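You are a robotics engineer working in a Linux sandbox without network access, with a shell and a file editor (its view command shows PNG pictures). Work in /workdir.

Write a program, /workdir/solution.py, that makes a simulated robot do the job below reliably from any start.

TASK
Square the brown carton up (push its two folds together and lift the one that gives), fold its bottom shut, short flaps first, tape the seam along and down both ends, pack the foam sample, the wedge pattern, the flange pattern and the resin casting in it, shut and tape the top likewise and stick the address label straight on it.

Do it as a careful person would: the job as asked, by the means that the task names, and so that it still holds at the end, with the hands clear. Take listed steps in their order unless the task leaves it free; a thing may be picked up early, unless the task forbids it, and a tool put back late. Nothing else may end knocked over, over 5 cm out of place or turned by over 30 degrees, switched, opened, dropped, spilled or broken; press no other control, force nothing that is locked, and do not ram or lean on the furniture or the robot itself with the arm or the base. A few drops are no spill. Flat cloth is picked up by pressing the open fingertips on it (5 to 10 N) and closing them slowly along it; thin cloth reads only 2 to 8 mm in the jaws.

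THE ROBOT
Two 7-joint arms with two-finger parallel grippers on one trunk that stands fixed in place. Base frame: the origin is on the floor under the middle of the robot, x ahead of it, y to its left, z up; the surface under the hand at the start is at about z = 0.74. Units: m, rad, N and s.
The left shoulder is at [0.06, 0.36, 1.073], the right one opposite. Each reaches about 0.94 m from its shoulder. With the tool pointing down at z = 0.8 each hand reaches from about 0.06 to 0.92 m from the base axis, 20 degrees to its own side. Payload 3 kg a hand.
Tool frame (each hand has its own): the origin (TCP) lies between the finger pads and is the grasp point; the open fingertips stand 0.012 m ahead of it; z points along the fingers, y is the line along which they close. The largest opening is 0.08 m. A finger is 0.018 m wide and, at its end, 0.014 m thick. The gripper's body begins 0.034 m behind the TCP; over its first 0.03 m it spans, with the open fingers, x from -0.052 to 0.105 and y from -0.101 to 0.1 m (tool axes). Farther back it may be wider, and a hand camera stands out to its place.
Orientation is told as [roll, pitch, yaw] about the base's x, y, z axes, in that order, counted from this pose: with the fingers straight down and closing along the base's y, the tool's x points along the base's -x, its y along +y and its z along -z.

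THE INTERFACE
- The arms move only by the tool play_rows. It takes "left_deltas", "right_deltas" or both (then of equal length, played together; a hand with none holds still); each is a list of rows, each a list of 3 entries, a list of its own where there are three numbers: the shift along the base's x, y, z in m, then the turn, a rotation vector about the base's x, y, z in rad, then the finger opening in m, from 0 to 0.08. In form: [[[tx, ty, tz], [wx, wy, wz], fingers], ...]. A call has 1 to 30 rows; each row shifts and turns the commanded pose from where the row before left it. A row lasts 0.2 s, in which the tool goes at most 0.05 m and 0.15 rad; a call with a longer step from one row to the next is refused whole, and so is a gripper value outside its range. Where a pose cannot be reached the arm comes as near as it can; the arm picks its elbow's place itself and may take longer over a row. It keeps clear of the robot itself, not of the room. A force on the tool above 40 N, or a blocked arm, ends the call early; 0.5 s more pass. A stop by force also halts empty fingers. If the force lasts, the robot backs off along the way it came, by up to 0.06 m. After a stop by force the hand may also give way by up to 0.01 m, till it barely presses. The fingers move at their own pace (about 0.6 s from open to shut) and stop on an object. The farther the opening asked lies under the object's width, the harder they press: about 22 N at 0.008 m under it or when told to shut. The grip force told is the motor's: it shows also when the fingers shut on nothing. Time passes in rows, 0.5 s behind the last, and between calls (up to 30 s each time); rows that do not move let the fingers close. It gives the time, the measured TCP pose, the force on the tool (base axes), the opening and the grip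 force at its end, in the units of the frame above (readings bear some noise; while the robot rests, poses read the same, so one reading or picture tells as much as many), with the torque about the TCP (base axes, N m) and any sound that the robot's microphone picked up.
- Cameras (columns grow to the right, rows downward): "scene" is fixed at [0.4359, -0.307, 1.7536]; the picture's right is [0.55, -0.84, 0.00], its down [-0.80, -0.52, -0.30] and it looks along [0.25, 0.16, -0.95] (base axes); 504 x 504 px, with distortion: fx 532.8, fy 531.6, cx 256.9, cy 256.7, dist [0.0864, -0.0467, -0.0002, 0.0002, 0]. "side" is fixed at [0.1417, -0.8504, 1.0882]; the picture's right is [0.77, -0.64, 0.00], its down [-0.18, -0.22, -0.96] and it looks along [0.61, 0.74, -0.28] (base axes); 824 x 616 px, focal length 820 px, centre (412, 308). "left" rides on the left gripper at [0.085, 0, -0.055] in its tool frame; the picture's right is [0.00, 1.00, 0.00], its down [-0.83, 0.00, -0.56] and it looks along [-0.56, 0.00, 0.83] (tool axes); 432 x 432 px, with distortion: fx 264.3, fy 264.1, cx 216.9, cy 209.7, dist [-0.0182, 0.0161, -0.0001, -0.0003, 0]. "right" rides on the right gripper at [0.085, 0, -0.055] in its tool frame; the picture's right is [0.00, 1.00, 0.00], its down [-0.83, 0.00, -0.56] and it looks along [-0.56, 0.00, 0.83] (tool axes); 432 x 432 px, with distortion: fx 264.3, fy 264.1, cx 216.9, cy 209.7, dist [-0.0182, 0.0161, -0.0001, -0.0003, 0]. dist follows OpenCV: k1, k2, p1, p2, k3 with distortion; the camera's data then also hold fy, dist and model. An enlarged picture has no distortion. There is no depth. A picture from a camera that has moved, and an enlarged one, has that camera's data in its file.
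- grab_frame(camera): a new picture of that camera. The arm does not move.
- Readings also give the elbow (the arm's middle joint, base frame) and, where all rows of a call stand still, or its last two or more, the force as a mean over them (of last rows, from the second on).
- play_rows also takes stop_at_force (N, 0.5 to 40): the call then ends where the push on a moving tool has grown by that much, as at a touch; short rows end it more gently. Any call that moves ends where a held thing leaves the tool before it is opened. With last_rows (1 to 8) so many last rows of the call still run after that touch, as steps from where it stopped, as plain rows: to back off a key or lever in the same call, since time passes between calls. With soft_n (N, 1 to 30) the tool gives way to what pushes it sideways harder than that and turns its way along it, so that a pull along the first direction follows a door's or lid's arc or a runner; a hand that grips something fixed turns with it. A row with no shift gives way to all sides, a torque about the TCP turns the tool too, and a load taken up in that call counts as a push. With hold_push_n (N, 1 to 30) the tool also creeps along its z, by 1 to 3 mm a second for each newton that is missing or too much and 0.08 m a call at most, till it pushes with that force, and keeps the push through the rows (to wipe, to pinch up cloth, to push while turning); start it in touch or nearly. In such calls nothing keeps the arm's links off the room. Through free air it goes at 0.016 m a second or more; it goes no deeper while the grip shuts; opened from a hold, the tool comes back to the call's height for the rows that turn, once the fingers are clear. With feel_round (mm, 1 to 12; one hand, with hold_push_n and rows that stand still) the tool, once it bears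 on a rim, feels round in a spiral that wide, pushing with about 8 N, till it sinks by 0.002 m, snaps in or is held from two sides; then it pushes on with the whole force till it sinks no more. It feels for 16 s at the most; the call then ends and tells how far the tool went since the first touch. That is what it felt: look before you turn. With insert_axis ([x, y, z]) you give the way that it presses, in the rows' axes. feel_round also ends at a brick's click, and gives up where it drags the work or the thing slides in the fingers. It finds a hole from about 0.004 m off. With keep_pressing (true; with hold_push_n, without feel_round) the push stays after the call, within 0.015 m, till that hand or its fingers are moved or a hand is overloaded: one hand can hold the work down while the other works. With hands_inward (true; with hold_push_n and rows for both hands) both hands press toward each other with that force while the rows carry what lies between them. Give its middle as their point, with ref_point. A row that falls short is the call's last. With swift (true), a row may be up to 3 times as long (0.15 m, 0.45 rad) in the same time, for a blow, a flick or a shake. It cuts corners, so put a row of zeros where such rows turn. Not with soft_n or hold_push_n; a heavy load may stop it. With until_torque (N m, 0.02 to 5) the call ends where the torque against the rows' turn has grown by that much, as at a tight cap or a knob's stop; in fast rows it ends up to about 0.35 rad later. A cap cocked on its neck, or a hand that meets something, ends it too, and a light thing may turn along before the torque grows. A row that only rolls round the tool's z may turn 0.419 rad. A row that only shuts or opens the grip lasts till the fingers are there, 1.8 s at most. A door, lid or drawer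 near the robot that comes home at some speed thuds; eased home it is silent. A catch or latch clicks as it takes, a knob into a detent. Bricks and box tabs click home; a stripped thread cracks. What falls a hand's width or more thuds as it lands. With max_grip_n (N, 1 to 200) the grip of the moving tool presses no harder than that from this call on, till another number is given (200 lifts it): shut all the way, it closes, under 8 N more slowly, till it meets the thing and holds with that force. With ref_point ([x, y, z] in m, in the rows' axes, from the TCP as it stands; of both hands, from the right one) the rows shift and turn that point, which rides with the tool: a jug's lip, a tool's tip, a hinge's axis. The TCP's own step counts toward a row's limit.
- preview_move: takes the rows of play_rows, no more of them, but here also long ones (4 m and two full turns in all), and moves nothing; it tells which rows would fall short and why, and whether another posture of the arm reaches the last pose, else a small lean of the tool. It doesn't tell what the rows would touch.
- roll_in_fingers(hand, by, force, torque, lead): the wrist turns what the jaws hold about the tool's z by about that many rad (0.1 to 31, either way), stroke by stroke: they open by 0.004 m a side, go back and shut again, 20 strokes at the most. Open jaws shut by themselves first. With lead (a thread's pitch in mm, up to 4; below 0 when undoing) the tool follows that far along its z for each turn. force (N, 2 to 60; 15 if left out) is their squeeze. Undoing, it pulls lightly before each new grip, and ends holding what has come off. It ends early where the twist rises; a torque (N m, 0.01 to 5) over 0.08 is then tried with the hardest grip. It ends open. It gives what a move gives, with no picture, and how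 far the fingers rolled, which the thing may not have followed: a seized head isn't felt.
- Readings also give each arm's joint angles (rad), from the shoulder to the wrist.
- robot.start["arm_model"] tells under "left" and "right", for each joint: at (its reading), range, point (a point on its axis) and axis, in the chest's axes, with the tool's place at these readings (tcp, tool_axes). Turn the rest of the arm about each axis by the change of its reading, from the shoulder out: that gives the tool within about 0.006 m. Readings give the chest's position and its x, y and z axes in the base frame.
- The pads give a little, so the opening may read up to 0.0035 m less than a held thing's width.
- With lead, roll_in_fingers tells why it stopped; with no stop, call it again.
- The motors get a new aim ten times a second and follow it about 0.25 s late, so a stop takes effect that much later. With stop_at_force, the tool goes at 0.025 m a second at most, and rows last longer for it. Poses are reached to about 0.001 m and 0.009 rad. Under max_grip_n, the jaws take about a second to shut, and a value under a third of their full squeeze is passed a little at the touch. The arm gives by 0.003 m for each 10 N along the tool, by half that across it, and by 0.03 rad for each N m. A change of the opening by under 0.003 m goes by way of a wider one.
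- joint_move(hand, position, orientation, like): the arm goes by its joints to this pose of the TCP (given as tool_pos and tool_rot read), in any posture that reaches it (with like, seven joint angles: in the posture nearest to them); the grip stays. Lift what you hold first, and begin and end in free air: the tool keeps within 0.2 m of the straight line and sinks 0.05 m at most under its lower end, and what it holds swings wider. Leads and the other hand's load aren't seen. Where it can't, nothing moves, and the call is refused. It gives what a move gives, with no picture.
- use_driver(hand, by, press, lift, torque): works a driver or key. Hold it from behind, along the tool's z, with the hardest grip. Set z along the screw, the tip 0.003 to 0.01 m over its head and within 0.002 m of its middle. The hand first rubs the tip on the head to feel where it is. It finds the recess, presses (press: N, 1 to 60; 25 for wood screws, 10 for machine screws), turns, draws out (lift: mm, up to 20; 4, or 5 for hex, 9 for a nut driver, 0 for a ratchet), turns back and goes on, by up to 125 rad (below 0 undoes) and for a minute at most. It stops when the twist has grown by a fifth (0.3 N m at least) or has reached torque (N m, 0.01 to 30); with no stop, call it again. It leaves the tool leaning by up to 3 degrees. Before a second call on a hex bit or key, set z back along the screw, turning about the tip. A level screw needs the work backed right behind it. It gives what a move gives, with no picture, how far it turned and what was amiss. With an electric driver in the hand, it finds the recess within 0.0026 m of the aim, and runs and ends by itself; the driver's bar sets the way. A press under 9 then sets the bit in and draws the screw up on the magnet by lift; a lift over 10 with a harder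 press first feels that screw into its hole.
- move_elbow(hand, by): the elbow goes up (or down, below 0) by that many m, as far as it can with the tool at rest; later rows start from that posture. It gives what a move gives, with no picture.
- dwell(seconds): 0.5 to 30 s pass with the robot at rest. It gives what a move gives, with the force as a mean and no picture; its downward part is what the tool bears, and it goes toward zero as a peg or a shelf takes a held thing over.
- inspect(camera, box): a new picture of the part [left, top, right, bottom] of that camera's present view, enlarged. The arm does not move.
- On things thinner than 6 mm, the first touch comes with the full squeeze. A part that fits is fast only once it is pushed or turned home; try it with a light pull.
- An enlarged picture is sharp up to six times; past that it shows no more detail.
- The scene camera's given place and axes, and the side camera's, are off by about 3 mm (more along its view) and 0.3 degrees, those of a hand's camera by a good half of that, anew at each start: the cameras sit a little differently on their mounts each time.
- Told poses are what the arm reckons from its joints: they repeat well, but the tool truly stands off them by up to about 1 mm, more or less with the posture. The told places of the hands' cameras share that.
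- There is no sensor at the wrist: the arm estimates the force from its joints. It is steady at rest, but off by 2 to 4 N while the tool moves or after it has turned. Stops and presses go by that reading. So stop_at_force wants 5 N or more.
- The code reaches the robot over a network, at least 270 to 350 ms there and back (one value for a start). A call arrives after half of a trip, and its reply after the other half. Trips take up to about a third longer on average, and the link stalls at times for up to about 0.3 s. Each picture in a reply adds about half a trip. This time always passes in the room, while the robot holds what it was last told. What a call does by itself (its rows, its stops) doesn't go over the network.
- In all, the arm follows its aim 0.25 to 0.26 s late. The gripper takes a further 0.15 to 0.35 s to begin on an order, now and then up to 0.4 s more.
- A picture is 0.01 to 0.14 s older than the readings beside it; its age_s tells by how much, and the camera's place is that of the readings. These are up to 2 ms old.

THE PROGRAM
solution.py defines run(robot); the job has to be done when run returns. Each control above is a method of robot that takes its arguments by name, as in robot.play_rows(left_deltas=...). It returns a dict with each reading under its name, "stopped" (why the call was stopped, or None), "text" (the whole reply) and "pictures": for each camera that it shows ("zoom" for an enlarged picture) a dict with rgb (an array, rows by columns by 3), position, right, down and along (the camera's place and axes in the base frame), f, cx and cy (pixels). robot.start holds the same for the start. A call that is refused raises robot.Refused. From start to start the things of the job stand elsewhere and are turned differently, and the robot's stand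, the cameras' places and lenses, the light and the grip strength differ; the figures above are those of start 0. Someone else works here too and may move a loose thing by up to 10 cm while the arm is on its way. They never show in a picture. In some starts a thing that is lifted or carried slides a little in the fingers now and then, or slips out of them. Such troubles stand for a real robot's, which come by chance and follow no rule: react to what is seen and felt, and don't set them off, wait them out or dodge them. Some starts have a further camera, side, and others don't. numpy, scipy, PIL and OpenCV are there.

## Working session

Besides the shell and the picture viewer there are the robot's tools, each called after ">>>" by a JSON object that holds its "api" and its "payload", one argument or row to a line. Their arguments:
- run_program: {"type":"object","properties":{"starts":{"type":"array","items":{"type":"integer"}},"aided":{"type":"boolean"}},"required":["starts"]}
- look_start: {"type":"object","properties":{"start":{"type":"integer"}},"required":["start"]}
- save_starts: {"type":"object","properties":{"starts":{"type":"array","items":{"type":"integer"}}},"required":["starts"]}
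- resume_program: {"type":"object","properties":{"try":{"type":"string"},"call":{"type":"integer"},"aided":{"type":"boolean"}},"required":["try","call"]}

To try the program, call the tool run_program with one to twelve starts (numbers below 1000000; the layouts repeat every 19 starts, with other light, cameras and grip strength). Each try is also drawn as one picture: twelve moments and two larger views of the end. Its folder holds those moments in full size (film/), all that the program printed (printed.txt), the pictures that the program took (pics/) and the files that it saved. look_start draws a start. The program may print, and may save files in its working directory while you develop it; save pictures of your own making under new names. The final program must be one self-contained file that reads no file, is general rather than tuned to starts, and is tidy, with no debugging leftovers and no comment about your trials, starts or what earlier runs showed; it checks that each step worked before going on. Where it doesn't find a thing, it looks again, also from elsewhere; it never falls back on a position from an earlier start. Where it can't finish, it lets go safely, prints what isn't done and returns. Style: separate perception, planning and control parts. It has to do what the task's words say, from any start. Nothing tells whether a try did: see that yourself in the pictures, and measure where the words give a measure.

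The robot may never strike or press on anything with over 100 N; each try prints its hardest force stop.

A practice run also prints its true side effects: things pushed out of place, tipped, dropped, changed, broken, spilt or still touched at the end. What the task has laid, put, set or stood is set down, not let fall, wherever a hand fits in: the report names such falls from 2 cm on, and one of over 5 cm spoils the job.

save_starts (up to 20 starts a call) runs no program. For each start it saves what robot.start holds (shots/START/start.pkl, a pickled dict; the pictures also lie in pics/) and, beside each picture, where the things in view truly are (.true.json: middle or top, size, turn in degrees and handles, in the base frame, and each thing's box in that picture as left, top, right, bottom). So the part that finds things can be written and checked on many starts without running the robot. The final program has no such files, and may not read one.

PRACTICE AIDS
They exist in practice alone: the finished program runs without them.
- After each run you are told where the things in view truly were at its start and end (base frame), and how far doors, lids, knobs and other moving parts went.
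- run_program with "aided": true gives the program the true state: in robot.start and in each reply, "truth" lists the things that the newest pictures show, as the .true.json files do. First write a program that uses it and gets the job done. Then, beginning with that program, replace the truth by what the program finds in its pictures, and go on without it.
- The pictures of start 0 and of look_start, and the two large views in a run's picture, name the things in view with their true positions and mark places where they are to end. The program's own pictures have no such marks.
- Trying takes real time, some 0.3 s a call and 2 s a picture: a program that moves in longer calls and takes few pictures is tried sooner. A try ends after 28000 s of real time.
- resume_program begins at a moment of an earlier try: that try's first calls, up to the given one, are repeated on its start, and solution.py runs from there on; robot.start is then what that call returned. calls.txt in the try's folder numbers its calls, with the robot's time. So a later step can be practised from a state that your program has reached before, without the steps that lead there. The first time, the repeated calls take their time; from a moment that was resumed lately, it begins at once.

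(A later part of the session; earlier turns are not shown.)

View /workdir/v/scenes0.png

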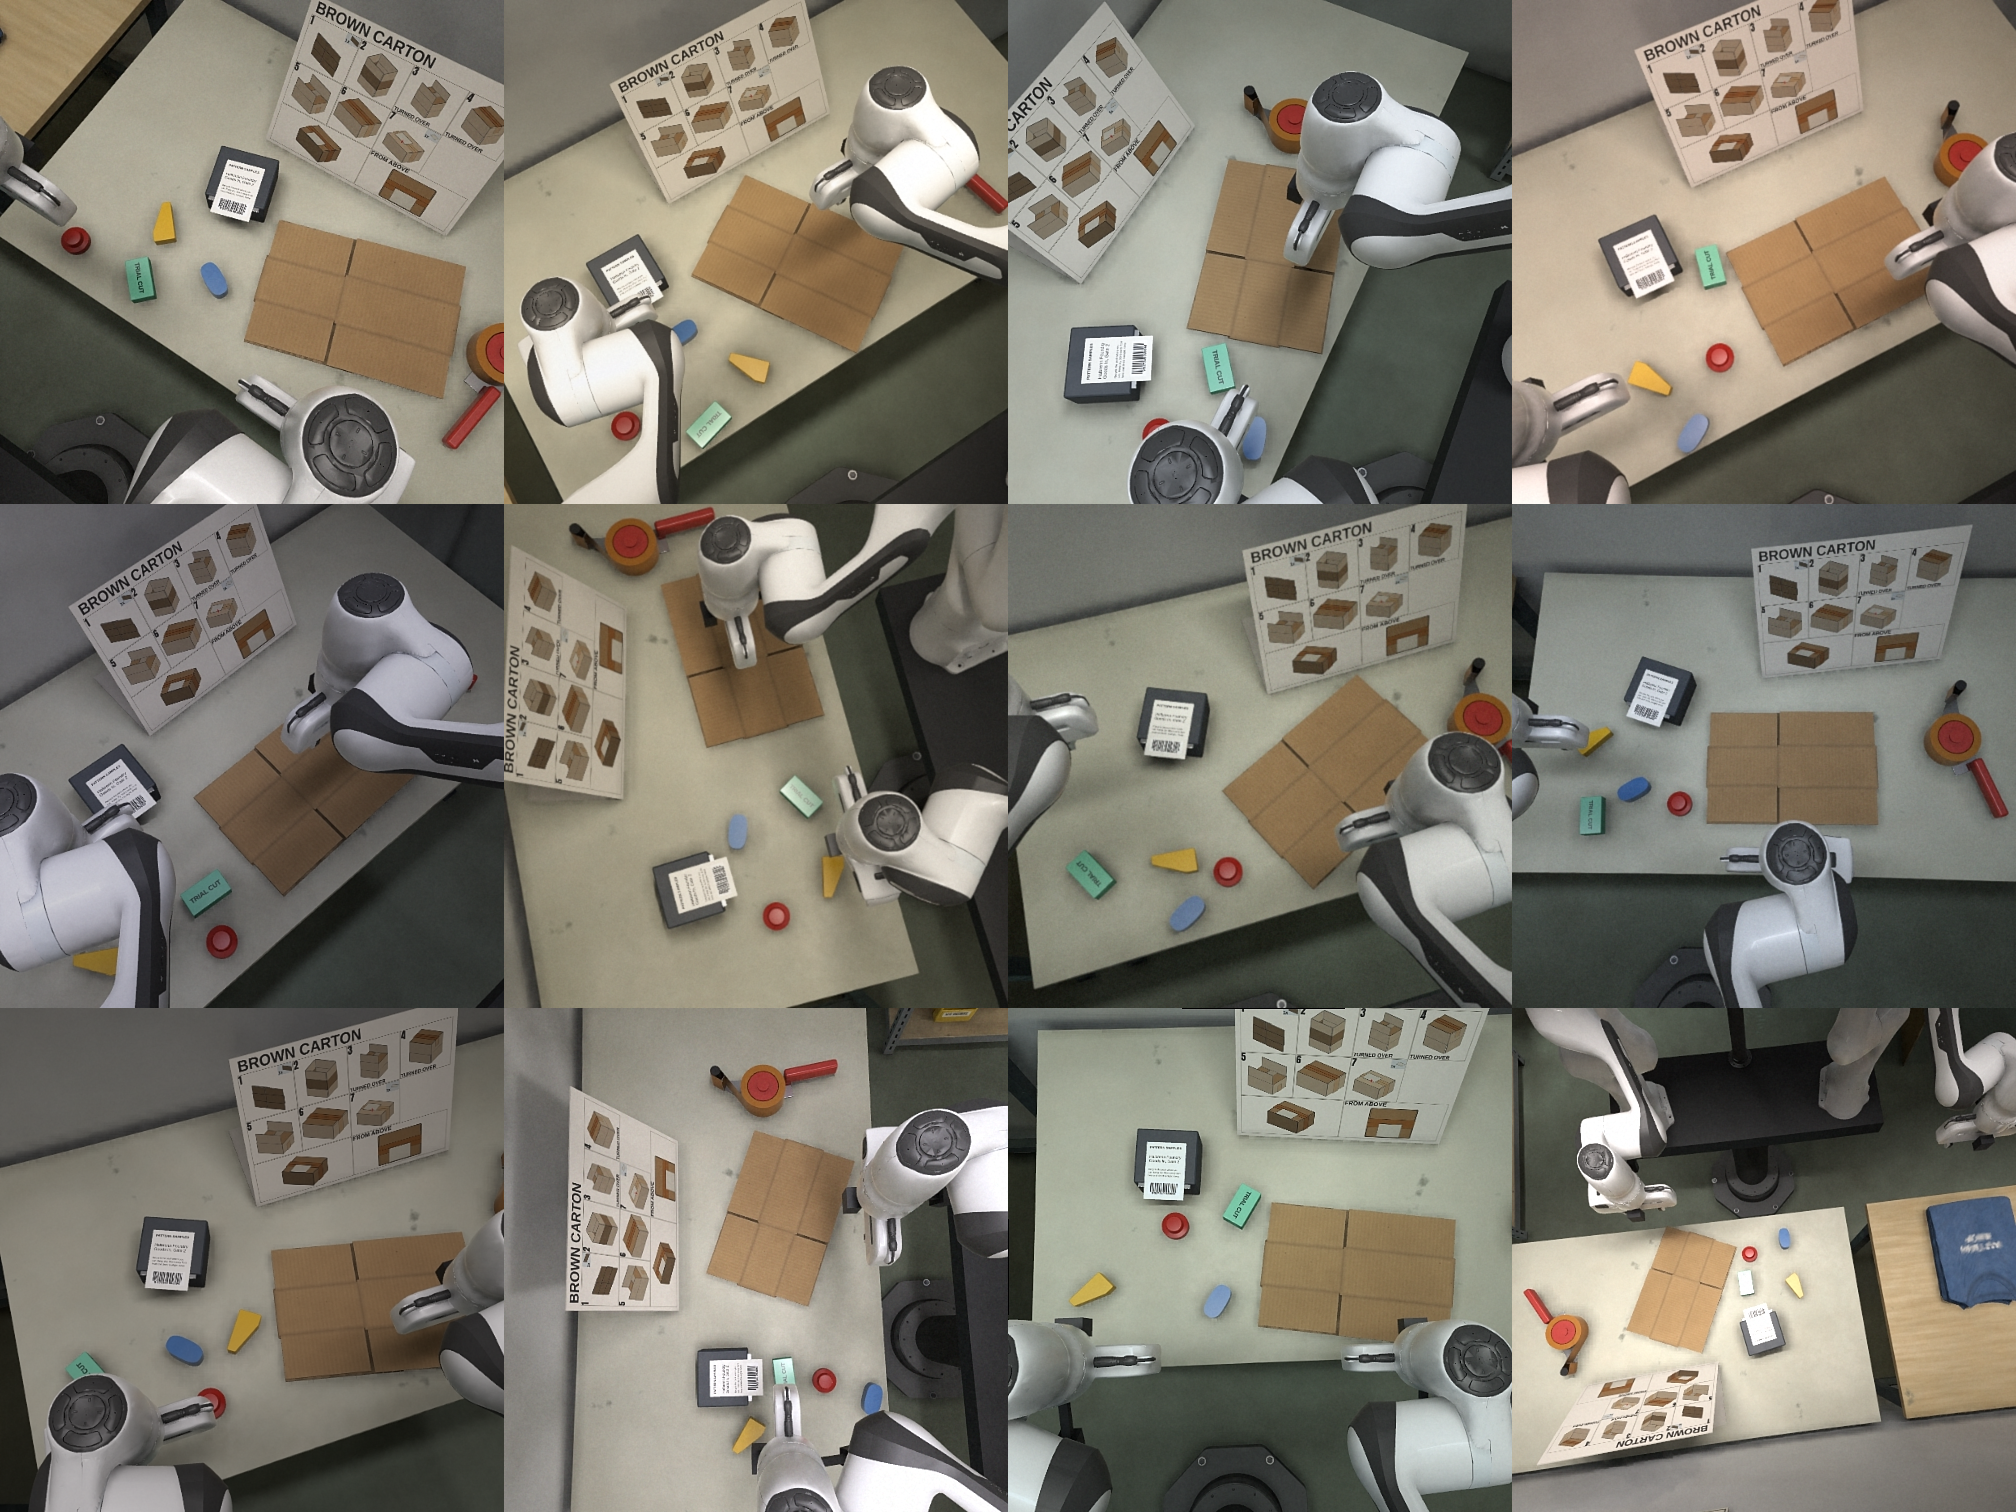

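View /workdir/v/scenes1.png

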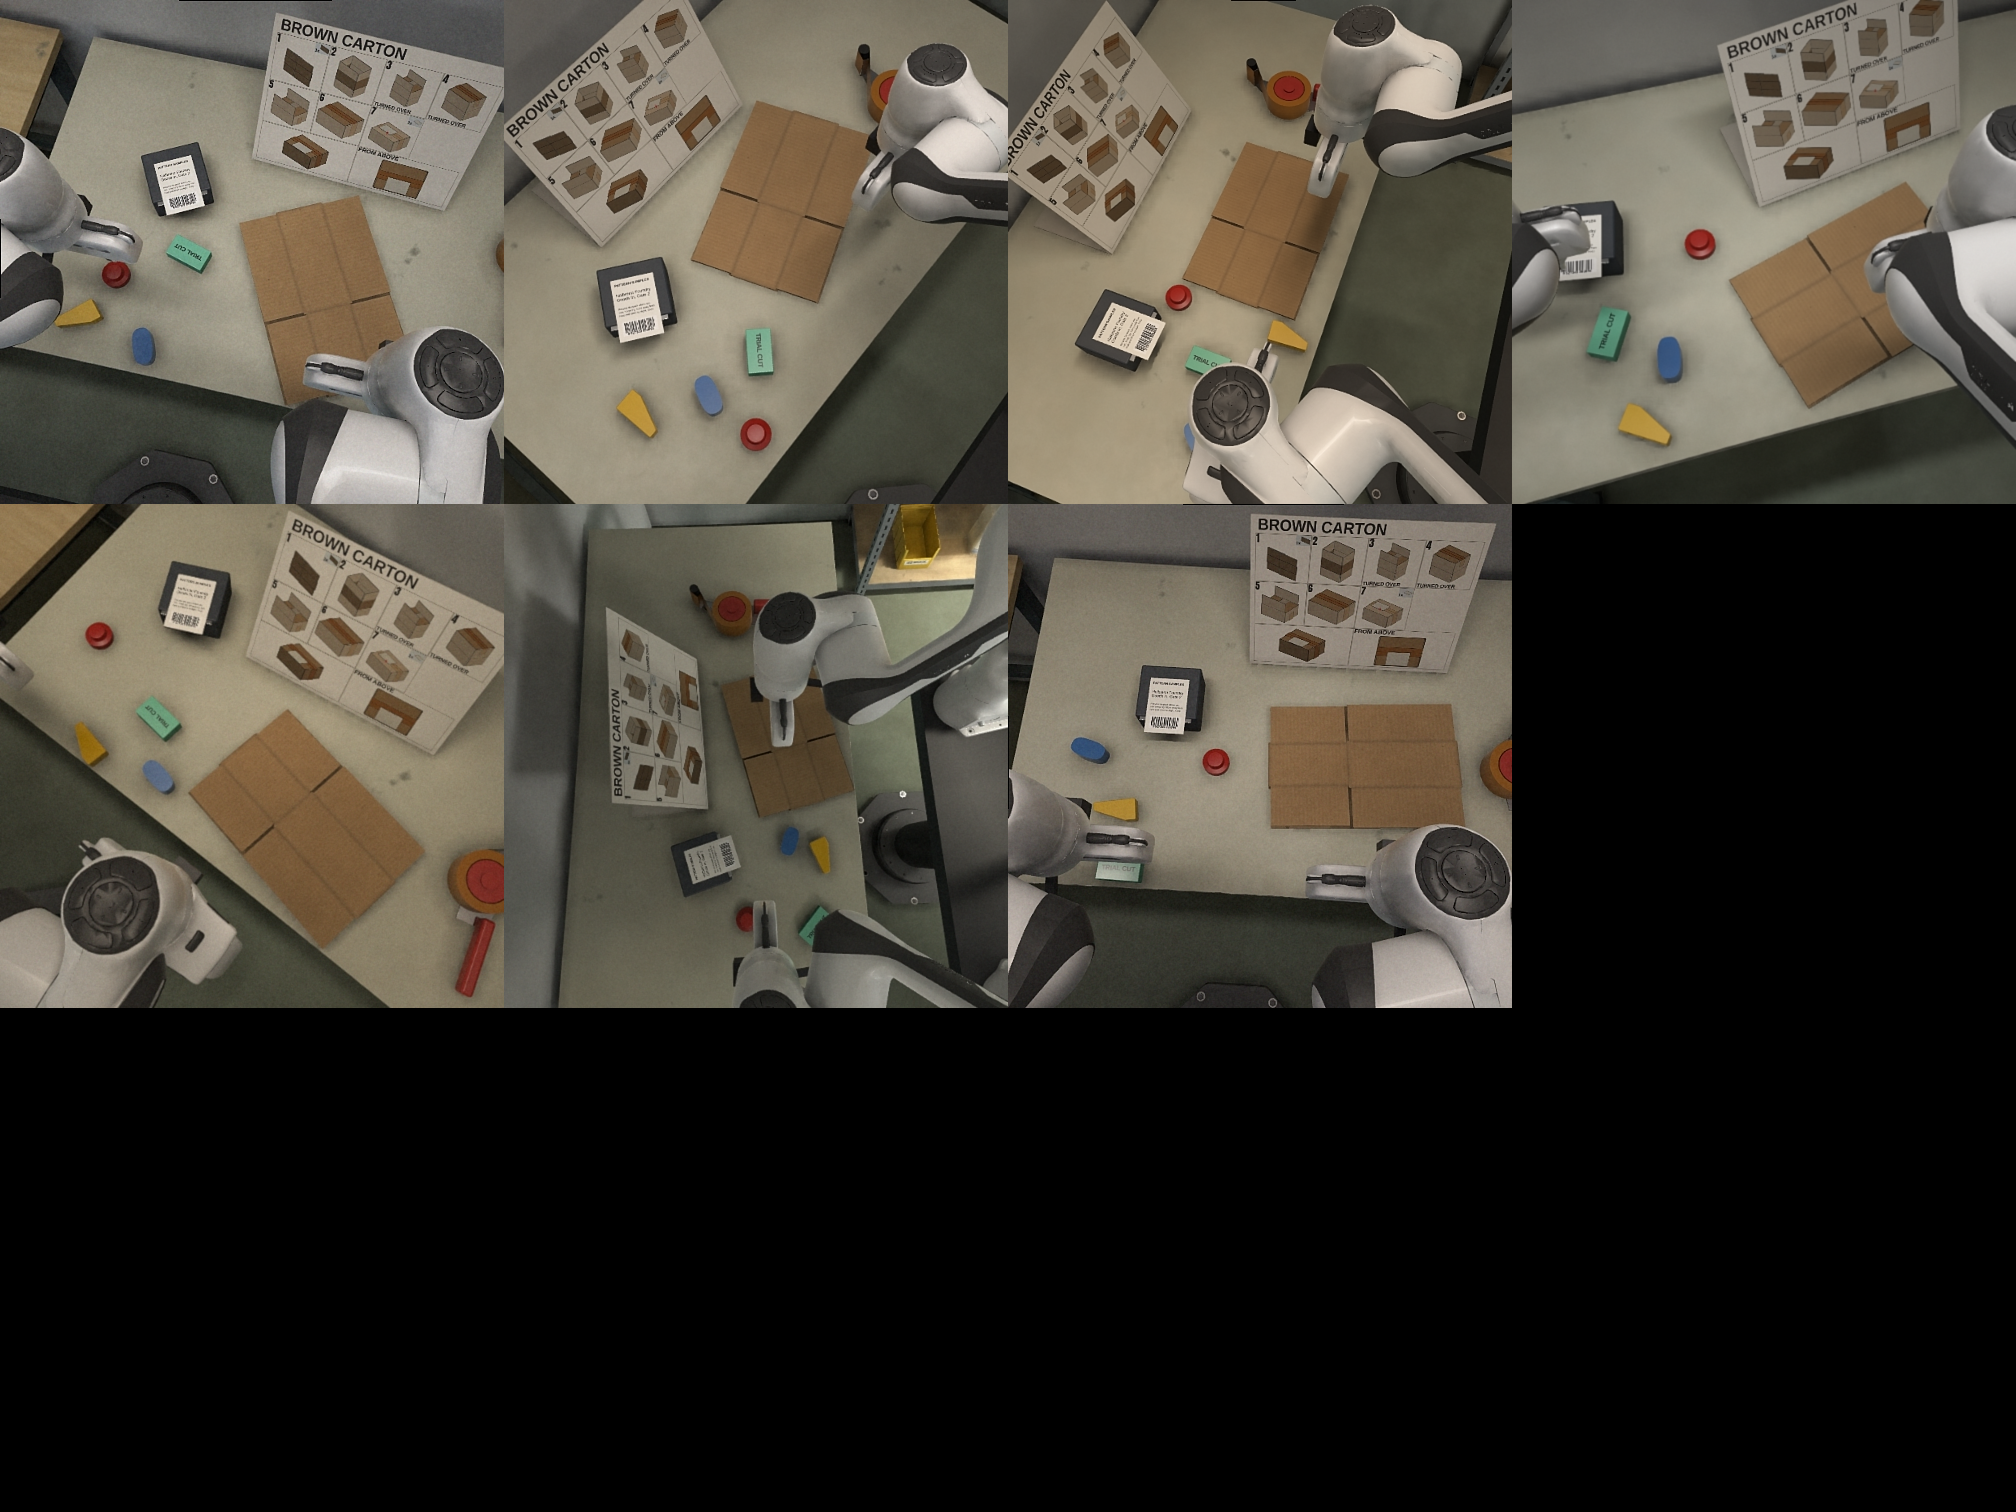

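```bash
cd /workdir; cat > tab.py <<'E'
import json,glob,pickle
names={}
for i in range(19):
    T={}
    for f in glob.glob(f'shots/{i}/pics/*.true.json'):
        for t in json.load(open(f))['things']: T.setdefault(t['name'],t)
    for n,t in T.items(): names.setdefault(n,{})[i]=t
for n,d in names.items():
    print('==',n,len(d))
    if 'flap' in n or 'wall' in n:
        i=list(d)[0]; print(i,{k:v for k,v in d[i].items() if k not in('name','box')}); continue
    for i,t in d.items(): print(i,t.get('centre',t.get('top')),t.get('size'),t.get('yaw'),t.get('foot_top_z'),t.get('handles',''))
E
python3 tab.py
```

```text
== brown carton 17
0 [0.703, -0.266, 0.742] [0.22, 0.096, 0.004] -73.0 [0.74, 0.743] 
2 [0.575, -0.267, 0.742] [0.22, 0.096, 0.004] -74.0 [0.74, 0.743] 
3 [0.65, -0.22, 0.742] [0.22, 0.096, 0.004] -90.0 [0.74, 0.743] 
4 [0.644, -0.192, 0.742] [0.22, 0.096, 0.004] -88.0 [0.74, 0.743] 
5 [0.485, -0.348, 0.742] [0.22, 0.096, 0.004] -88.0 [0.74, 0.743] 
6 [0.549, -0.25, 0.742] [0.22, 0.096, 0.004] -64.0 [0.74, 0.743] 
7 [0.697, -0.18, 0.742] [0.22, 0.096, 0.004] -89.0 [0.74, 0.743] 
8 [0.735, -0.179, 0.742] [0.22, 0.096, 0.004] -102.0 [0.74, 0.743] 
9 [0.62, -0.256, 0.742] [0.22, 0.096, 0.004] -110.0 [0.74, 0.743] 
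10 [0.693, -0.219, 0.742] [0.22, 0.096, 0.004] -98.0 [0.74, 0.743] 
11 [0.607, -0.253, 0.742] [0.22, 0.096, 0.004] -24.0 [0.74, 0.743] 
12 [0.565, -0.318, 0.742] [0.22, 0.096, 0.004] 26.0 [0.74, 0.743] 
13 [0.688, -0.291, 0.742] [0.22, 0.096, 0.004] -70.0 [0.74, 0.743] 
14 [0.7, -0.22, 0.742] [0.22, 0.096, 0.004] -90.0 [0.74, 0.743] 
15 [0.587, -0.271, 0.742] [0.22, 0.096, 0.004] -74.0 [0.74, 0.743] 
16 [0.693, -0.268, 0.742] [0.22, 0.096, 0.004] -101.0 [0.74, 0.743] 
18 [0.723, -0.175, 0.742] [0.22, 0.096, 0.004] -87.0 [0.74, 0.743] 
== foam sample 19
0 [0.538, 0.03, 0.755] [0.08, 0.045, 0.03] -135.0 [0.74, 0.77] 
1 [0.447, 0.152, 0.755] [0.08, 0.045, 0.03] 104.0 [0.74, 0.77] 
2 [0.578, -0.088, 0.755] [0.08, 0.045, 0.03] 130.0 [0.74, 0.77] 
3 [0.761, -0.072, 0.755] [0.08, 0.045, 0.03] -11.0 [0.74, 0.77] 
4 [0.602, 0.015, 0.755] [0.08, 0.045, 0.03] -94.0 [0.74, 0.77] 
5 [0.446, -0.087, 0.755] [0.08, 0.045, 0.03] 122.0 [0.74, 0.77] 
6 [0.522, 0.171, 0.755] [0.08, 0.045, 0.03] 31.0 [0.74, 0.77] 
7 [0.58, 0.17, 0.755] [0.08, 0.045, 0.03] -175.0 [0.74, 0.77] 
8 [0.744, 0.281, 0.755] [0.08, 0.045, 0.03] 26.0 [0.74, 0.77] 
9 [0.598, 0.046, 0.755] [0.08, 0.045, 0.03] -85.0 [0.74, 0.77] 
10 [0.825, -0.072, 0.755] [0.08, 0.045, 0.03] 148.0 [0.74, 0.77] 
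11 [0.693, -0.075, 0.755] [0.08, 0.045, 0.03] -178.0 [0.74, 0.77] 
12 [0.658, -0.001, 0.755] [0.08, 0.045, 0.03] 74.0 [0.74, 0.77] 
13 [0.554, -0.09, 0.755] [0.08, 0.045, 0.03] 134.0 [0.74, 0.77] 
14 [0.7, 0.036, 0.755] [0.08, 0.045, 0.03] -180.0 [0.74, 0.77] 
15 [0.633, 0.08, 0.755] [0.08, 0.045, 0.03] -27.0 [0.74, 0.77] 
16 [0.665, -0.002, 0.755] [0.08, 0.045, 0.03] 83.0 [0.74, 0.77] 
17 [0.487, 0.183, 0.755] [0.08, 0.045, 0.03] -133.0 [0.74, 0.77] 
18 [0.493, 0.202, 0.755] [0.08, 0.045, 0.03] -91.0 [0.74, 0.77] 
== brown carton inside 19
0 [0.663, -0.278, 0.823] [0.208, 0.148] -73.0 None 
1 [0.683, -0.1, 0.823] [0.208, 0.148] -148.0 None 
2 [0.534, -0.279, 0.823] [0.208, 0.148] -74.0 None 
3 [0.608, -0.22, 0.823] [0.208, 0.148] -90.0 None 
4 [0.602, -0.194, 0.823] [0.208, 0.148] -88.0 None 
5 [0.443, -0.35, 0.823] [0.208, 0.148] -88.0 None 
6 [0.511, -0.269, 0.823] [0.208, 0.148] -64.0 None 
7 [0.655, -0.18, 0.823] [0.208, 0.148] -89.0 None 
8 [0.694, -0.169, 0.823] [0.208, 0.148] -102.0 None 
9 [0.58, -0.242, 0.823] [0.208, 0.148] -110.0 None 
10 [0.651, -0.213, 0.823] [0.208, 0.148] -98.0 None 
11 [0.59, -0.291, 0.823] [0.208, 0.148] -24.0 None 
12 [0.583, -0.356, 0.823] [0.208, 0.148] 26.0 None 
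13 [0.648, -0.305, 0.823] [0.208, 0.148] -70.0 None 
14 [0.658, -0.22, 0.823] [0.208, 0.148] -90.0 None 
15 [0.547, -0.282, 0.823] [0.208, 0.148] -74.0 None 
16 [0.651, -0.26, 0.823] [0.208, 0.148] -101.0 None 
17 [0.471, -0.219, 0.823] [0.208, 0.148] -76.0 None 
18 [0.681, -0.178, 0.823] [0.208, 0.148] -87.0 None 
== wedge pattern 19
0 [0.657, 0.064, 0.753] [0.08, 0.042, 0.026] 43.0 [0.74, 0.766] 
1 [0.499, 0.033, 0.753] [0.08, 0.042, 0.026] 44.0 [0.74, 0.766] 
2 [0.528, 0.148, 0.753] [0.08, 0.042, 0.026] -8.0 [0.74, 0.766] 
3 [0.612, 0.115, 0.753] [0.08, 0.042, 0.026] -134.0 [0.74, 0.766] 
4 [0.624, 0.224, 0.753] [0.08, 0.042, 0.026] 60.0 [0.74, 0.766] 
5 [0.425, 0.083, 0.753] [0.08, 0.042, 0.026] 77.0 [0.74, 0.766] 
6 [0.499, 0.021, 0.753] [0.08, 0.042, 0.026] 85.0 [0.74, 0.766] 
7 [0.756, 0.189, 0.753] [0.08, 0.042, 0.026] -46.0 [0.74, 0.766] 
8 [0.736, -0.001, 0.753] [0.08, 0.042, 0.026] 145.0 [0.74, 0.766] 
9 [0.682, 0.179, 0.753] [0.08, 0.042, 0.026] 58.0 [0.74, 0.766] 
10 [0.658, 0.228, 0.753] [0.08, 0.042, 0.026] 134.0 [0.74, 0.766] 
11 [0.723, 0.096, 0.753] [0.08, 0.042, 0.026] 31.0 [0.74, 0.766] 
12 [0.485, 0.174, 0.753] [0.08, 0.042, 0.026] 133.0 [0.74, 0.766] 
13 [0.642, 0.123, 0.753] [0.08, 0.042, 0.026] -179.0 [0.74, 0.766] 
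14 [0.571, -0.074, 0.753] [0.08, 0.042, 0.026] -175.0 [0.74, 0.766] 
15 [0.472, 0.044, 0.753] [0.08, 0.042, 0.026] -122.0 [0.74, 0.766] 
16 [0.541, 0.074, 0.753] [0.08, 0.042, 0.026] 79.0 [0.74, 0.766] 
17 [0.456, 0.023, 0.753] [0.08, 0.042, 0.026] 113.0 [0.74, 0.766] 
18 [0.601, 0.227, 0.753] [0.08, 0.042, 0.026] 100.0 [0.74, 0.766] 
== flange pattern 19
0 [0.534, 0.188, 0.755] [0.054, 0.054, 0.03] -4.0 [0.74, 0.77] 
1 [0.531, 0.288, 0.755] [0.054, 0.054, 0.03] 111.0 [0.74, 0.77] 
2 [0.616, 0.056, 0.755] [0.054, 0.054, 0.03] 151.0 [0.74, 0.77] 
3 [0.59, -0.012, 0.755] [0.054, 0.054, 0.03] 66.0 [0.74, 0.77] 
4 [0.521, 0.044, 0.755] [0.054, 0.054, 0.03] 62.0 [0.74, 0.77] 
5 [0.553, 0.13, 0.755] [0.054, 0.054, 0.03] -100.0 [0.74, 0.77] 
6 [0.459, -0.069, 0.755] [0.054, 0.054, 0.03] -179.0 [0.74, 0.77] 
7 [0.609, -0.014, 0.755] [0.054, 0.054, 0.03] -12.0 [0.74, 0.77] 
8 [0.635, 0.093, 0.755] [0.054, 0.054, 0.03] 73.0 [0.74, 0.77] 
9 [0.506, 0.059, 0.755] [0.054, 0.054, 0.03] 170.0 [0.74, 0.77] 
10 [0.791, 0.065, 0.755] [0.054, 0.054, 0.03] 145.0 [0.74, 0.77] 
11 [0.594, -0.051, 0.755] [0.054, 0.054, 0.03] 168.0 [0.74, 0.77] 
12 [0.587, 0.132, 0.755] [0.054, 0.054, 0.03] 5.0 [0.74, 0.77] 
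13 [0.468, 0.024, 0.755] [0.054, 0.054, 0.03] -71.0 [0.74, 0.77] 
14 [0.815, -0.07, 0.755] [0.054, 0.054, 0.03] -59.0 [0.74, 0.77] 
15 [0.758, -0.098, 0.755] [0.054, 0.054, 0.03] 125.0 [0.74, 0.77] 
16 [0.729, 0.21, 0.755] [0.054, 0.054, 0.03] 138.0 [0.74, 0.77] 
17 [0.648, 0.163, 0.755] [0.054, 0.054, 0.03] -16.0 [0.74, 0.77] 
18 [0.715, 0.042, 0.755] [0.054, 0.054, 0.03] -83.0 [0.74, 0.77] 
== resin casting 19
0 [0.614, -0.091, 0.757] [0.068, 0.036, 0.034] -116.0 [0.74, 0.774] 
1 [0.627, 0.11, 0.757] [0.068, 0.036, 0.034] -86.0 [0.74, 0.774] 
2 [0.466, -0.011, 0.757] [0.068, 0.036, 0.034] 108.0 [0.74, 0.774] 
3 [0.489, 0.086, 0.757] [0.068, 0.036, 0.034] 122.0 [0.74, 0.774] 
4 [0.609, 0.124, 0.757] [0.068, 0.036, 0.034] -1.0 [0.74, 0.774] 
5 [0.587, -0.048, 0.757] [0.068, 0.036, 0.034] 71.0 [0.74, 0.774] 
6 [0.405, 0.018, 0.757] [0.068, 0.036, 0.034] -61.0 [0.74, 0.774] 
7 [0.638, 0.085, 0.757] [0.068, 0.036, 0.034] 122.0 [0.74, 0.774] 
8 [0.738, 0.11, 0.757] [0.068, 0.036, 0.034] -134.0 [0.74, 0.774] 
9 [0.402, 0.1, 0.757] [0.068, 0.036, 0.034] 73.0 [0.74, 0.774] 
10 [0.632, -0.018, 0.757] [0.068, 0.036, 0.034] 147.0 [0.74, 0.774] 
11 [0.556, 0.074, 0.757] [0.068, 0.036, 0.034] 2.0 [0.74, 0.774] 
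12 [0.459, 0.036, 0.757] [0.068, 0.036, 0.034] -157.0 [0.74, 0.774] 
13 [0.572, 0.027, 0.757] [0.068, 0.036, 0.034] 155.0 [0.74, 0.774] 
14 [0.661, 0.17, 0.757] [0.068, 0.036, 0.034] 141.0 [0.74, 0.774] 
15 [0.563, -0.008, 0.757] [0.068, 0.036, 0.034] -8.0 [0.74, 0.774] 
16 [0.575, -0.079, 0.757] [0.068, 0.036, 0.034] 80.0 [0.74, 0.774] 
17 [0.538, -0.013, 0.757] [0.068, 0.036, 0.034] -109.0 [0.74, 0.774] 
18 [0.721, 0.294, 0.757] [0.068, 0.036, 0.034] -107.0 [0.74, 0.774] 
== address label 19
0 [0.777, -0.039, 0.815] [0.076, 0.114, 0.0] -73.0 [0.814, 0.816] 
1 [0.755, 0.14, 0.815] [0.076, 0.114, 0.0] -90.0 [0.814, 0.816] 
2 [0.729, -0.019, 0.815] [0.076, 0.114, 0.0] -61.0 [0.814, 0.816] 
3 [0.805, 0.04, 0.815] [0.076, 0.114, 0.0] -90.0 [0.814, 0.816] 
4 [0.832, 0.027, 0.815] [0.076, 0.114, 0.0] -90.0 [0.814, 0.816] 
5 [0.675, 0.038, 0.815] [0.076, 0.114, 0.0] -87.0 [0.814, 0.816] 
6 [0.739, -0.031, 0.815] [0.076, 0.114, 0.0] -112.0 [0.814, 0.816] 
7 [0.832, 0.046, 0.815] [0.076, 0.114, 0.0] -108.0 [0.814, 0.816] 
8 [0.894, 0.089, 0.815] [0.076, 0.114, 0.0] -112.0 [0.814, 0.816] 
9 [0.705, 0.04, 0.815] [0.076, 0.114, 0.0] -90.0 [0.814, 0.816] 
10 [0.885, 0.073, 0.815] [0.076, 0.114, 0.0] -94.0 [0.814, 0.816] 
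11 [0.836, -0.044, 0.815] [0.076, 0.114, 0.0] -80.0 [0.814, 0.816] 
12 [0.777, 0.043, 0.815] [0.076, 0.114, 0.0] -62.0 [0.814, 0.816] 
13 [0.763, -0.005, 0.815] [0.076, 0.114, 0.0] -127.0 [0.814, 0.816] 
14 [0.855, 0.04, 0.815] [0.076, 0.114, 0.0] -90.0 [0.814, 0.816] 
15 [0.771, 0.097, 0.815] [0.076, 0.114, 0.0] -99.0 [0.814, 0.816] 
16 [0.873, 0.079, 0.815] [0.076, 0.114, 0.0] -65.0 [0.814, 0.816] 
17 [0.723, 0.022, 0.815] [0.076, 0.114, 0.0] -74.0 [0.814, 0.816] 
18 [0.805, 0.14, 0.815] [0.076, 0.114, 0.0] -90.0 [0.814, 0.816] 
== brown carton left bottom flap 17
0 {'centre': [0.613, -0.262, 0.748], 'handles': [[0.59, -0.296, 0.749]], 'moves': 'turns', 'axis': [0.29, -0.96, 0.03], 'pivot': [0.652, -0.25, 0.748], 'now': 0.0, 'shut_open': [90.0, 0.0]}
== brown carton front bottom flap 18
0 {'centre': [0.618, -0.292, 0.742], 'handles': [[0.577, -0.267, 0.742]], 'moves': 'turns', 'axis': [-0.29, 0.96, 0.0], 'pivot': [0.657, -0.28, 0.742], 'now': 0.0, 'shut_open': [90.0, 0.0]}
== brown carton back bottom flap 18
0 {'centre': [0.665, -0.445, 0.751], 'handles': [[0.645, -0.488, 0.751]], 'moves': 'turns', 'axis': [0.29, -0.96, 0.0], 'pivot': [0.704, -0.433, 0.751], 'now': 0.0, 'shut_open': [90.0, 0.0]}
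== brown carton right bottom flap 16
0 {'centre': [0.677, -0.472, 0.745], 'handles': [[0.639, -0.457, 0.744]], 'moves': 'turns', 'axis': [-0.29, 0.96, -0.03], 'pivot': [0.716, -0.46, 0.745], 'now': -0.0, 'shut_open': [90.0, 0.0]}
== brown carton left wall 19
0 {'centre': [0.694, -0.237, 0.748], 'moves': 'turns', 'axis': [-0.96, -0.29, 0.0], 'pivot': [0.718, -0.313, 0.749], 'now': 2.0, 'shut_open': [90.0, 0.0]}
== brown carton back wall 19
0 {'centre': [0.75, -0.419, 0.751], 'moves': 'turns', 'axis': [-0.96, -0.29, 0.0], 'pivot': [0.782, -0.524, 0.749], 'now': 178.0, 'shut_open': [90.0, 0.0]}
== label feeder 9
0 [0.802, -0.031, 0.777] [0.12, 0.118, 0.075] -73.0 [0.74, 0.815] 
1 [0.781, 0.14, 0.777] [0.12, 0.118, 0.075] -90.0 [0.74, 0.815] 
7 [0.856, 0.038, 0.777] [0.12, 0.118, 0.075] -108.0 [0.74, 0.815] 
9 [0.731, 0.04, 0.777] [0.12, 0.118, 0.075] -90.0 [0.74, 0.815] 
12 [0.8, 0.055, 0.777] [0.12, 0.118, 0.075] -62.0 [0.74, 0.815] 
15 [0.797, 0.093, 0.777] [0.12, 0.118, 0.075] -99.0 [0.74, 0.815] 
16 [0.897, 0.09, 0.777] [0.12, 0.118, 0.075] -65.0 [0.74, 0.815] 
17 [0.748, 0.029, 0.777] [0.12, 0.118, 0.075] -74.0 [0.74, 0.815] 
18 [0.831, 0.14, 0.777] [0.12, 0.118, 0.075] -90.0 [0.74, 0.815] 
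== brown carton right wall 11
0 {'centre': [0.759, -0.448, 0.745], 'moves': 'turns', 'axis': [-0.96, -0.29, 0.0], 'pivot': [0.735, -0.371, 0.743], 'now': 2.0, 'shut_open': [90.0, 0.0]}
== brown carton back top flap 10
1 {'centre': [0.617, -0.296, 0.751], 'handles': [[0.634, -0.323, 0.751]], 'moves': 'turns', 'axis': [0.85, 0.53, 0.0], 'pivot': [0.596, -0.261, 0.751], 'now': 0.0, 'shut_open': [90.0, 0.0]}
== brown carton right top flap 6
1 {'centre': [0.59, -0.308, 0.745], 'handles': [[0.607, -0.336, 0.745]], 'moves': 'turns', 'axis': [-0.85, -0.53, 0.03], 'pivot': [0.568, -0.274, 0.745], 'now': -0.0, 'shut_open': [90.0, 0.0]}
== brown carton front top flap 12
1 {'centre': [0.753, -0.211, 0.742], 'handles': [[0.77, -0.238, 0.742]], 'moves': 'turns', 'axis': [-0.85, -0.53, 0.0], 'pivot': [0.731, -0.176, 0.742], 'now': 0.0, 'shut_open': [90.0, 0.0]}
== brown carton left top flap 13
1 {'centre': [0.776, -0.191, 0.748], 'handles': [[0.793, -0.219, 0.748]], 'moves': 'turns', 'axis': [0.85, 0.53, -0.03], 'pivot': [0.754, -0.157, 0.748], 'now': 0.0, 'shut_open': [90.0, 0.0]}
```

```bash
cd /workdir; cat > solution.py <<'E'
import numpy as np, time
def run(robot):
    print([m for m in dir(robot) if not m.startswith('_')])
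    r=robot.inspect(camera='side',box=[460,115,824,400]); print(r['text'])
    r=robot.inspect(camera='side',box=[520,140,680,270])
    r=robot.inspect(camera='side',box=[640,140,810,270])
    r=robot.inspect(camera='side',box=[480,220,740,380])
    r=robot.inspect(camera='side',box=[320,240,480,370])
    r=robot.inspect(camera='side',box=[300,340,600,520])
    r=robot.inspect(camera='side',box=[560,380,824,600])
    r=robot.play_rows(right_deltas=[[[0.012,-0.035,0],[0,0,0],0.08]]*10); print(r['text']); print(r['pictures'].keys())
    print([t['name'] for t in r.get('truth',[])])
    r=robot.inspect(camera='right',box=[100,100,330,330])
    print({k:(v if k!='rgb' else v.shape) for k,v in r['pictures']['zoom'].items()})
    r=robot.grab_frame(camera='right'); print(r['text'])
E
```

```text
(no output)
```

>>> {"api": "run_program", "payload": {
  "starts": [0],
  "aided": true
}}

```text
start 0: the program ran to its end; ended at 7 s after 10 calls; force stops 0; side effects: none; picture: runs/002_start0/film.png
truly, at the start (base frame, m): brown carton middle [0.703, -0.266, 0.742], turned -73.0 degrees; foam sample middle [0.538, 0.03, 0.755], turned -135.0 degrees; brown carton inside top [0.663, -0.278, 0.823], turned -73.0 degrees; wedge pattern middle [0.657, 0.064, 0.753], turned 43.0 degrees; flange pattern middle [0.534, 0.188, 0.755], turned -4.0 degrees; resin casting middle [0.614, -0.091, 0.757], turned -116.0 degrees; address label middle [0.777, -0.039, 0.815], turned -73.0 degrees; brown carton left bottom flap middle [0.613, -0.262, 0.748], turned to 0.0 degrees (shut 90.0, open 0.0); brown carton front bottom flap middle [0.618, -0.292, 0.742], turned to 0.0 degrees (shut 90.0, open 0.0); brown carton back bottom flap middle [0.665, -0.445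, 0.751], turned to 0.0 degrees (shut 90.0, open 0.0); brown carton right bottom flap middle [0.677, -0.472, 0.745], turned to -0.0 degrees (shut 90.0, open 0.0); brown carton left wall middle [0.694, -0.237, 0.748], turned to 2.0 degrees (shut 90.0, open 0.0); brown carton back wall middle [0.75, -0.419, 0.751], turned to 178.0 degrees (shut 90.0, open 0.0); label feeder middle [0.802, -0.031, 0.777], turned -73.0 degrees; brown carton right wall middle [0.759, -0.448, 0.745], turned to 2.0 degrees (shut 90.0, open 0.0)
truly, at the end (base frame, m): brown carton middle [0.703, -0.266, 0.742], turned -73.0 degrees; foam sample middle [0.538, 0.03, 0.755], turned -135.0 degrees; brown carton inside top [0.663, -0.278, 0.823], turned -73.0 degrees; wedge pattern middle [0.657, 0.064, 0.753], turned 43.0 degrees; flange pattern middle [0.534, 0.188, 0.755], turned -4.0 degrees; resin casting middle [0.614, -0.091, 0.757], turned -116.0 degrees; address label middle [0.777, -0.039, 0.815], turned -73.0 degrees; red tape gun middle [0.743, -0.609, 0.769], turned -11.0 degrees; brown carton right bottom flap middle [0.677, -0.472, 0.745], turned to -0.0 degrees (shut 90.0, open 0.0); brown carton back bottom flap middle [0.665, -0.445, 0.751], turned to 0.0 degrees (shut 90.0, open 0.0); label feeder middle [0.802, -0.031, 0.777], turned -73.0 degrees
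truly, parts that move: brown carton left bottom flap turns from 90 (shut) to 0 (open) degrees: 0 at the start, 0 to 0 on the way, 0 at the end; brown carton front bottom flap turns from 90 (shut) to 0 (open) degrees: 0 at the start, 0 to 0 on the way, 0 at the end; brown carton back bottom flap turns from 90 (shut) to 0 (open) degrees: 0 at the start, 0 to 0 on the way, 0 at the end; brown carton right bottom flap turns from 90 (shut) to 0 (open) degrees: -0 at the start, -0 to -0 on the way, -0 at the end; brown carton left wall turns from 90 (shut) to 0 (open) degrees: 2 at the start, 2 to 2 on the way, 2 at the end; brown carton back wall turns from 90 (shut) to 0 (open) degrees: 178 at the start, 178 to 178 on the way, 178 at the end; brown carton right wall turns from 90 (shut) to 0 (open) degrees: 2 at the start, 2 to 2 on the way, 2 at the end
['Refused', 'start']
2.16 times; it has an f, cx and cy of its own
time: 6.0
left_tool_pos: [0.5238, 0.1468, 1.0473]
left_tool_rot: [0.0, -0.002, 0.0]
left_ft_force: [1.0, -0.7, 0.1]
left_moment: [0.04, 0.06, -0.01]
left_gripper_width: 0.0799
left_grip_force: 0.0
left_joint angles: [0.342, -0.086, 0.087, 2.234, 0.009, 0.991, 0.426]
left_elbow: [0.1092, 0.3351, 1.395]
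right_tool_pos: [0.5844, -0.7167, 1.0663]
right_tool_rot: [0.004, 0.002, 0.0]
right_ft_force: [1.1, 0.5, -1.7]
right_moment: [-0.13, 0.22, -0.03]
right_gripper_width: 0.0799
right_grip_force: 0.1
right_joint angles: [-0.305, 0.281, -0.326, 1.726, 0.099, 1.155, -0.663]
right_elbow: [0.2069, -0.434, 1.3551]
right joints allow a turn about the tool's z of: [2.793, -2.967]
chest position: [-0.0001, -0.0, 1.0731]
chest axes: [[1.0, 0.0, 0.0001], [0.0, 1.0, -0.0002], [-0.0001, 0.0002, 1.0]]
dict_keys([])
['brown carton', 'foam sample', 'brown carton inside', 'wedge pattern', 'flange pattern', 'resin casting', 'address label', 'red tape gun', 'brown carton right bottom flap', 'brown carton back bottom flap', 'label feeder']
{'position': array([ 0.4995, -0.7176,  1.1216]), 'right': array([6.0e-04, 1.0e+00, 1.3e-03]), 'down': array([ 0.8279, -0.0012,  0.5608]), 'along': array([ 5.608e-01,  8.000e-04, -8.279e-01]), 'f': 493.7, 'cx': 219.3, 'cy': 205.8, 'age_s': 0.122, 'rgb': (432, 432, 3)}
taken
```

```bash
cd /workdir; ls -R runs/002_start0 | head -60; cat runs/002_start0/calls.txt; grep -o '{"name": "red tape gun[^}]*}' -r runs/002_start0 | head -2
```

```text
runs/002_start0:
calls.txt
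film
film.png
pics
printed.txt
solution.py

runs/002_start0/film:
00_0s.png
01_0s.png
02_0s.png
03_6s.png
04_6s.png
05_6s.png
06_6s.png
07_6s.png
08_6s.png
09_7s.png
10_7s.png
11_7s.png

runs/002_start0/pics:
000_left.json
000_left.png
000_right.json
000_right.png
000_scene.json
000_scene.png
000_side.json
000_side.png
001_zoom.json
001_zoom.png
002_zoom.json
002_zoom.png
003_zoom.json
003_zoom.png
004_zoom.json
004_zoom.png
005_zoom.json
005_zoom.png
006_zoom.json
006_zoom.png
007_zoom.json
007_zoom.png
010_zoom.json
010_zoom.png
011_right.json
011_right.png
1 0.2 s inspect
2 0.7 s inspect
3 1.1 s inspect
4 1.6 s inspect
5 2.1 s inspect
6 2.5 s inspect
7 3.0 s inspect
8 6.0 s play_rows
9 6.3 s inspect
10 6.8 s grab_frame
```

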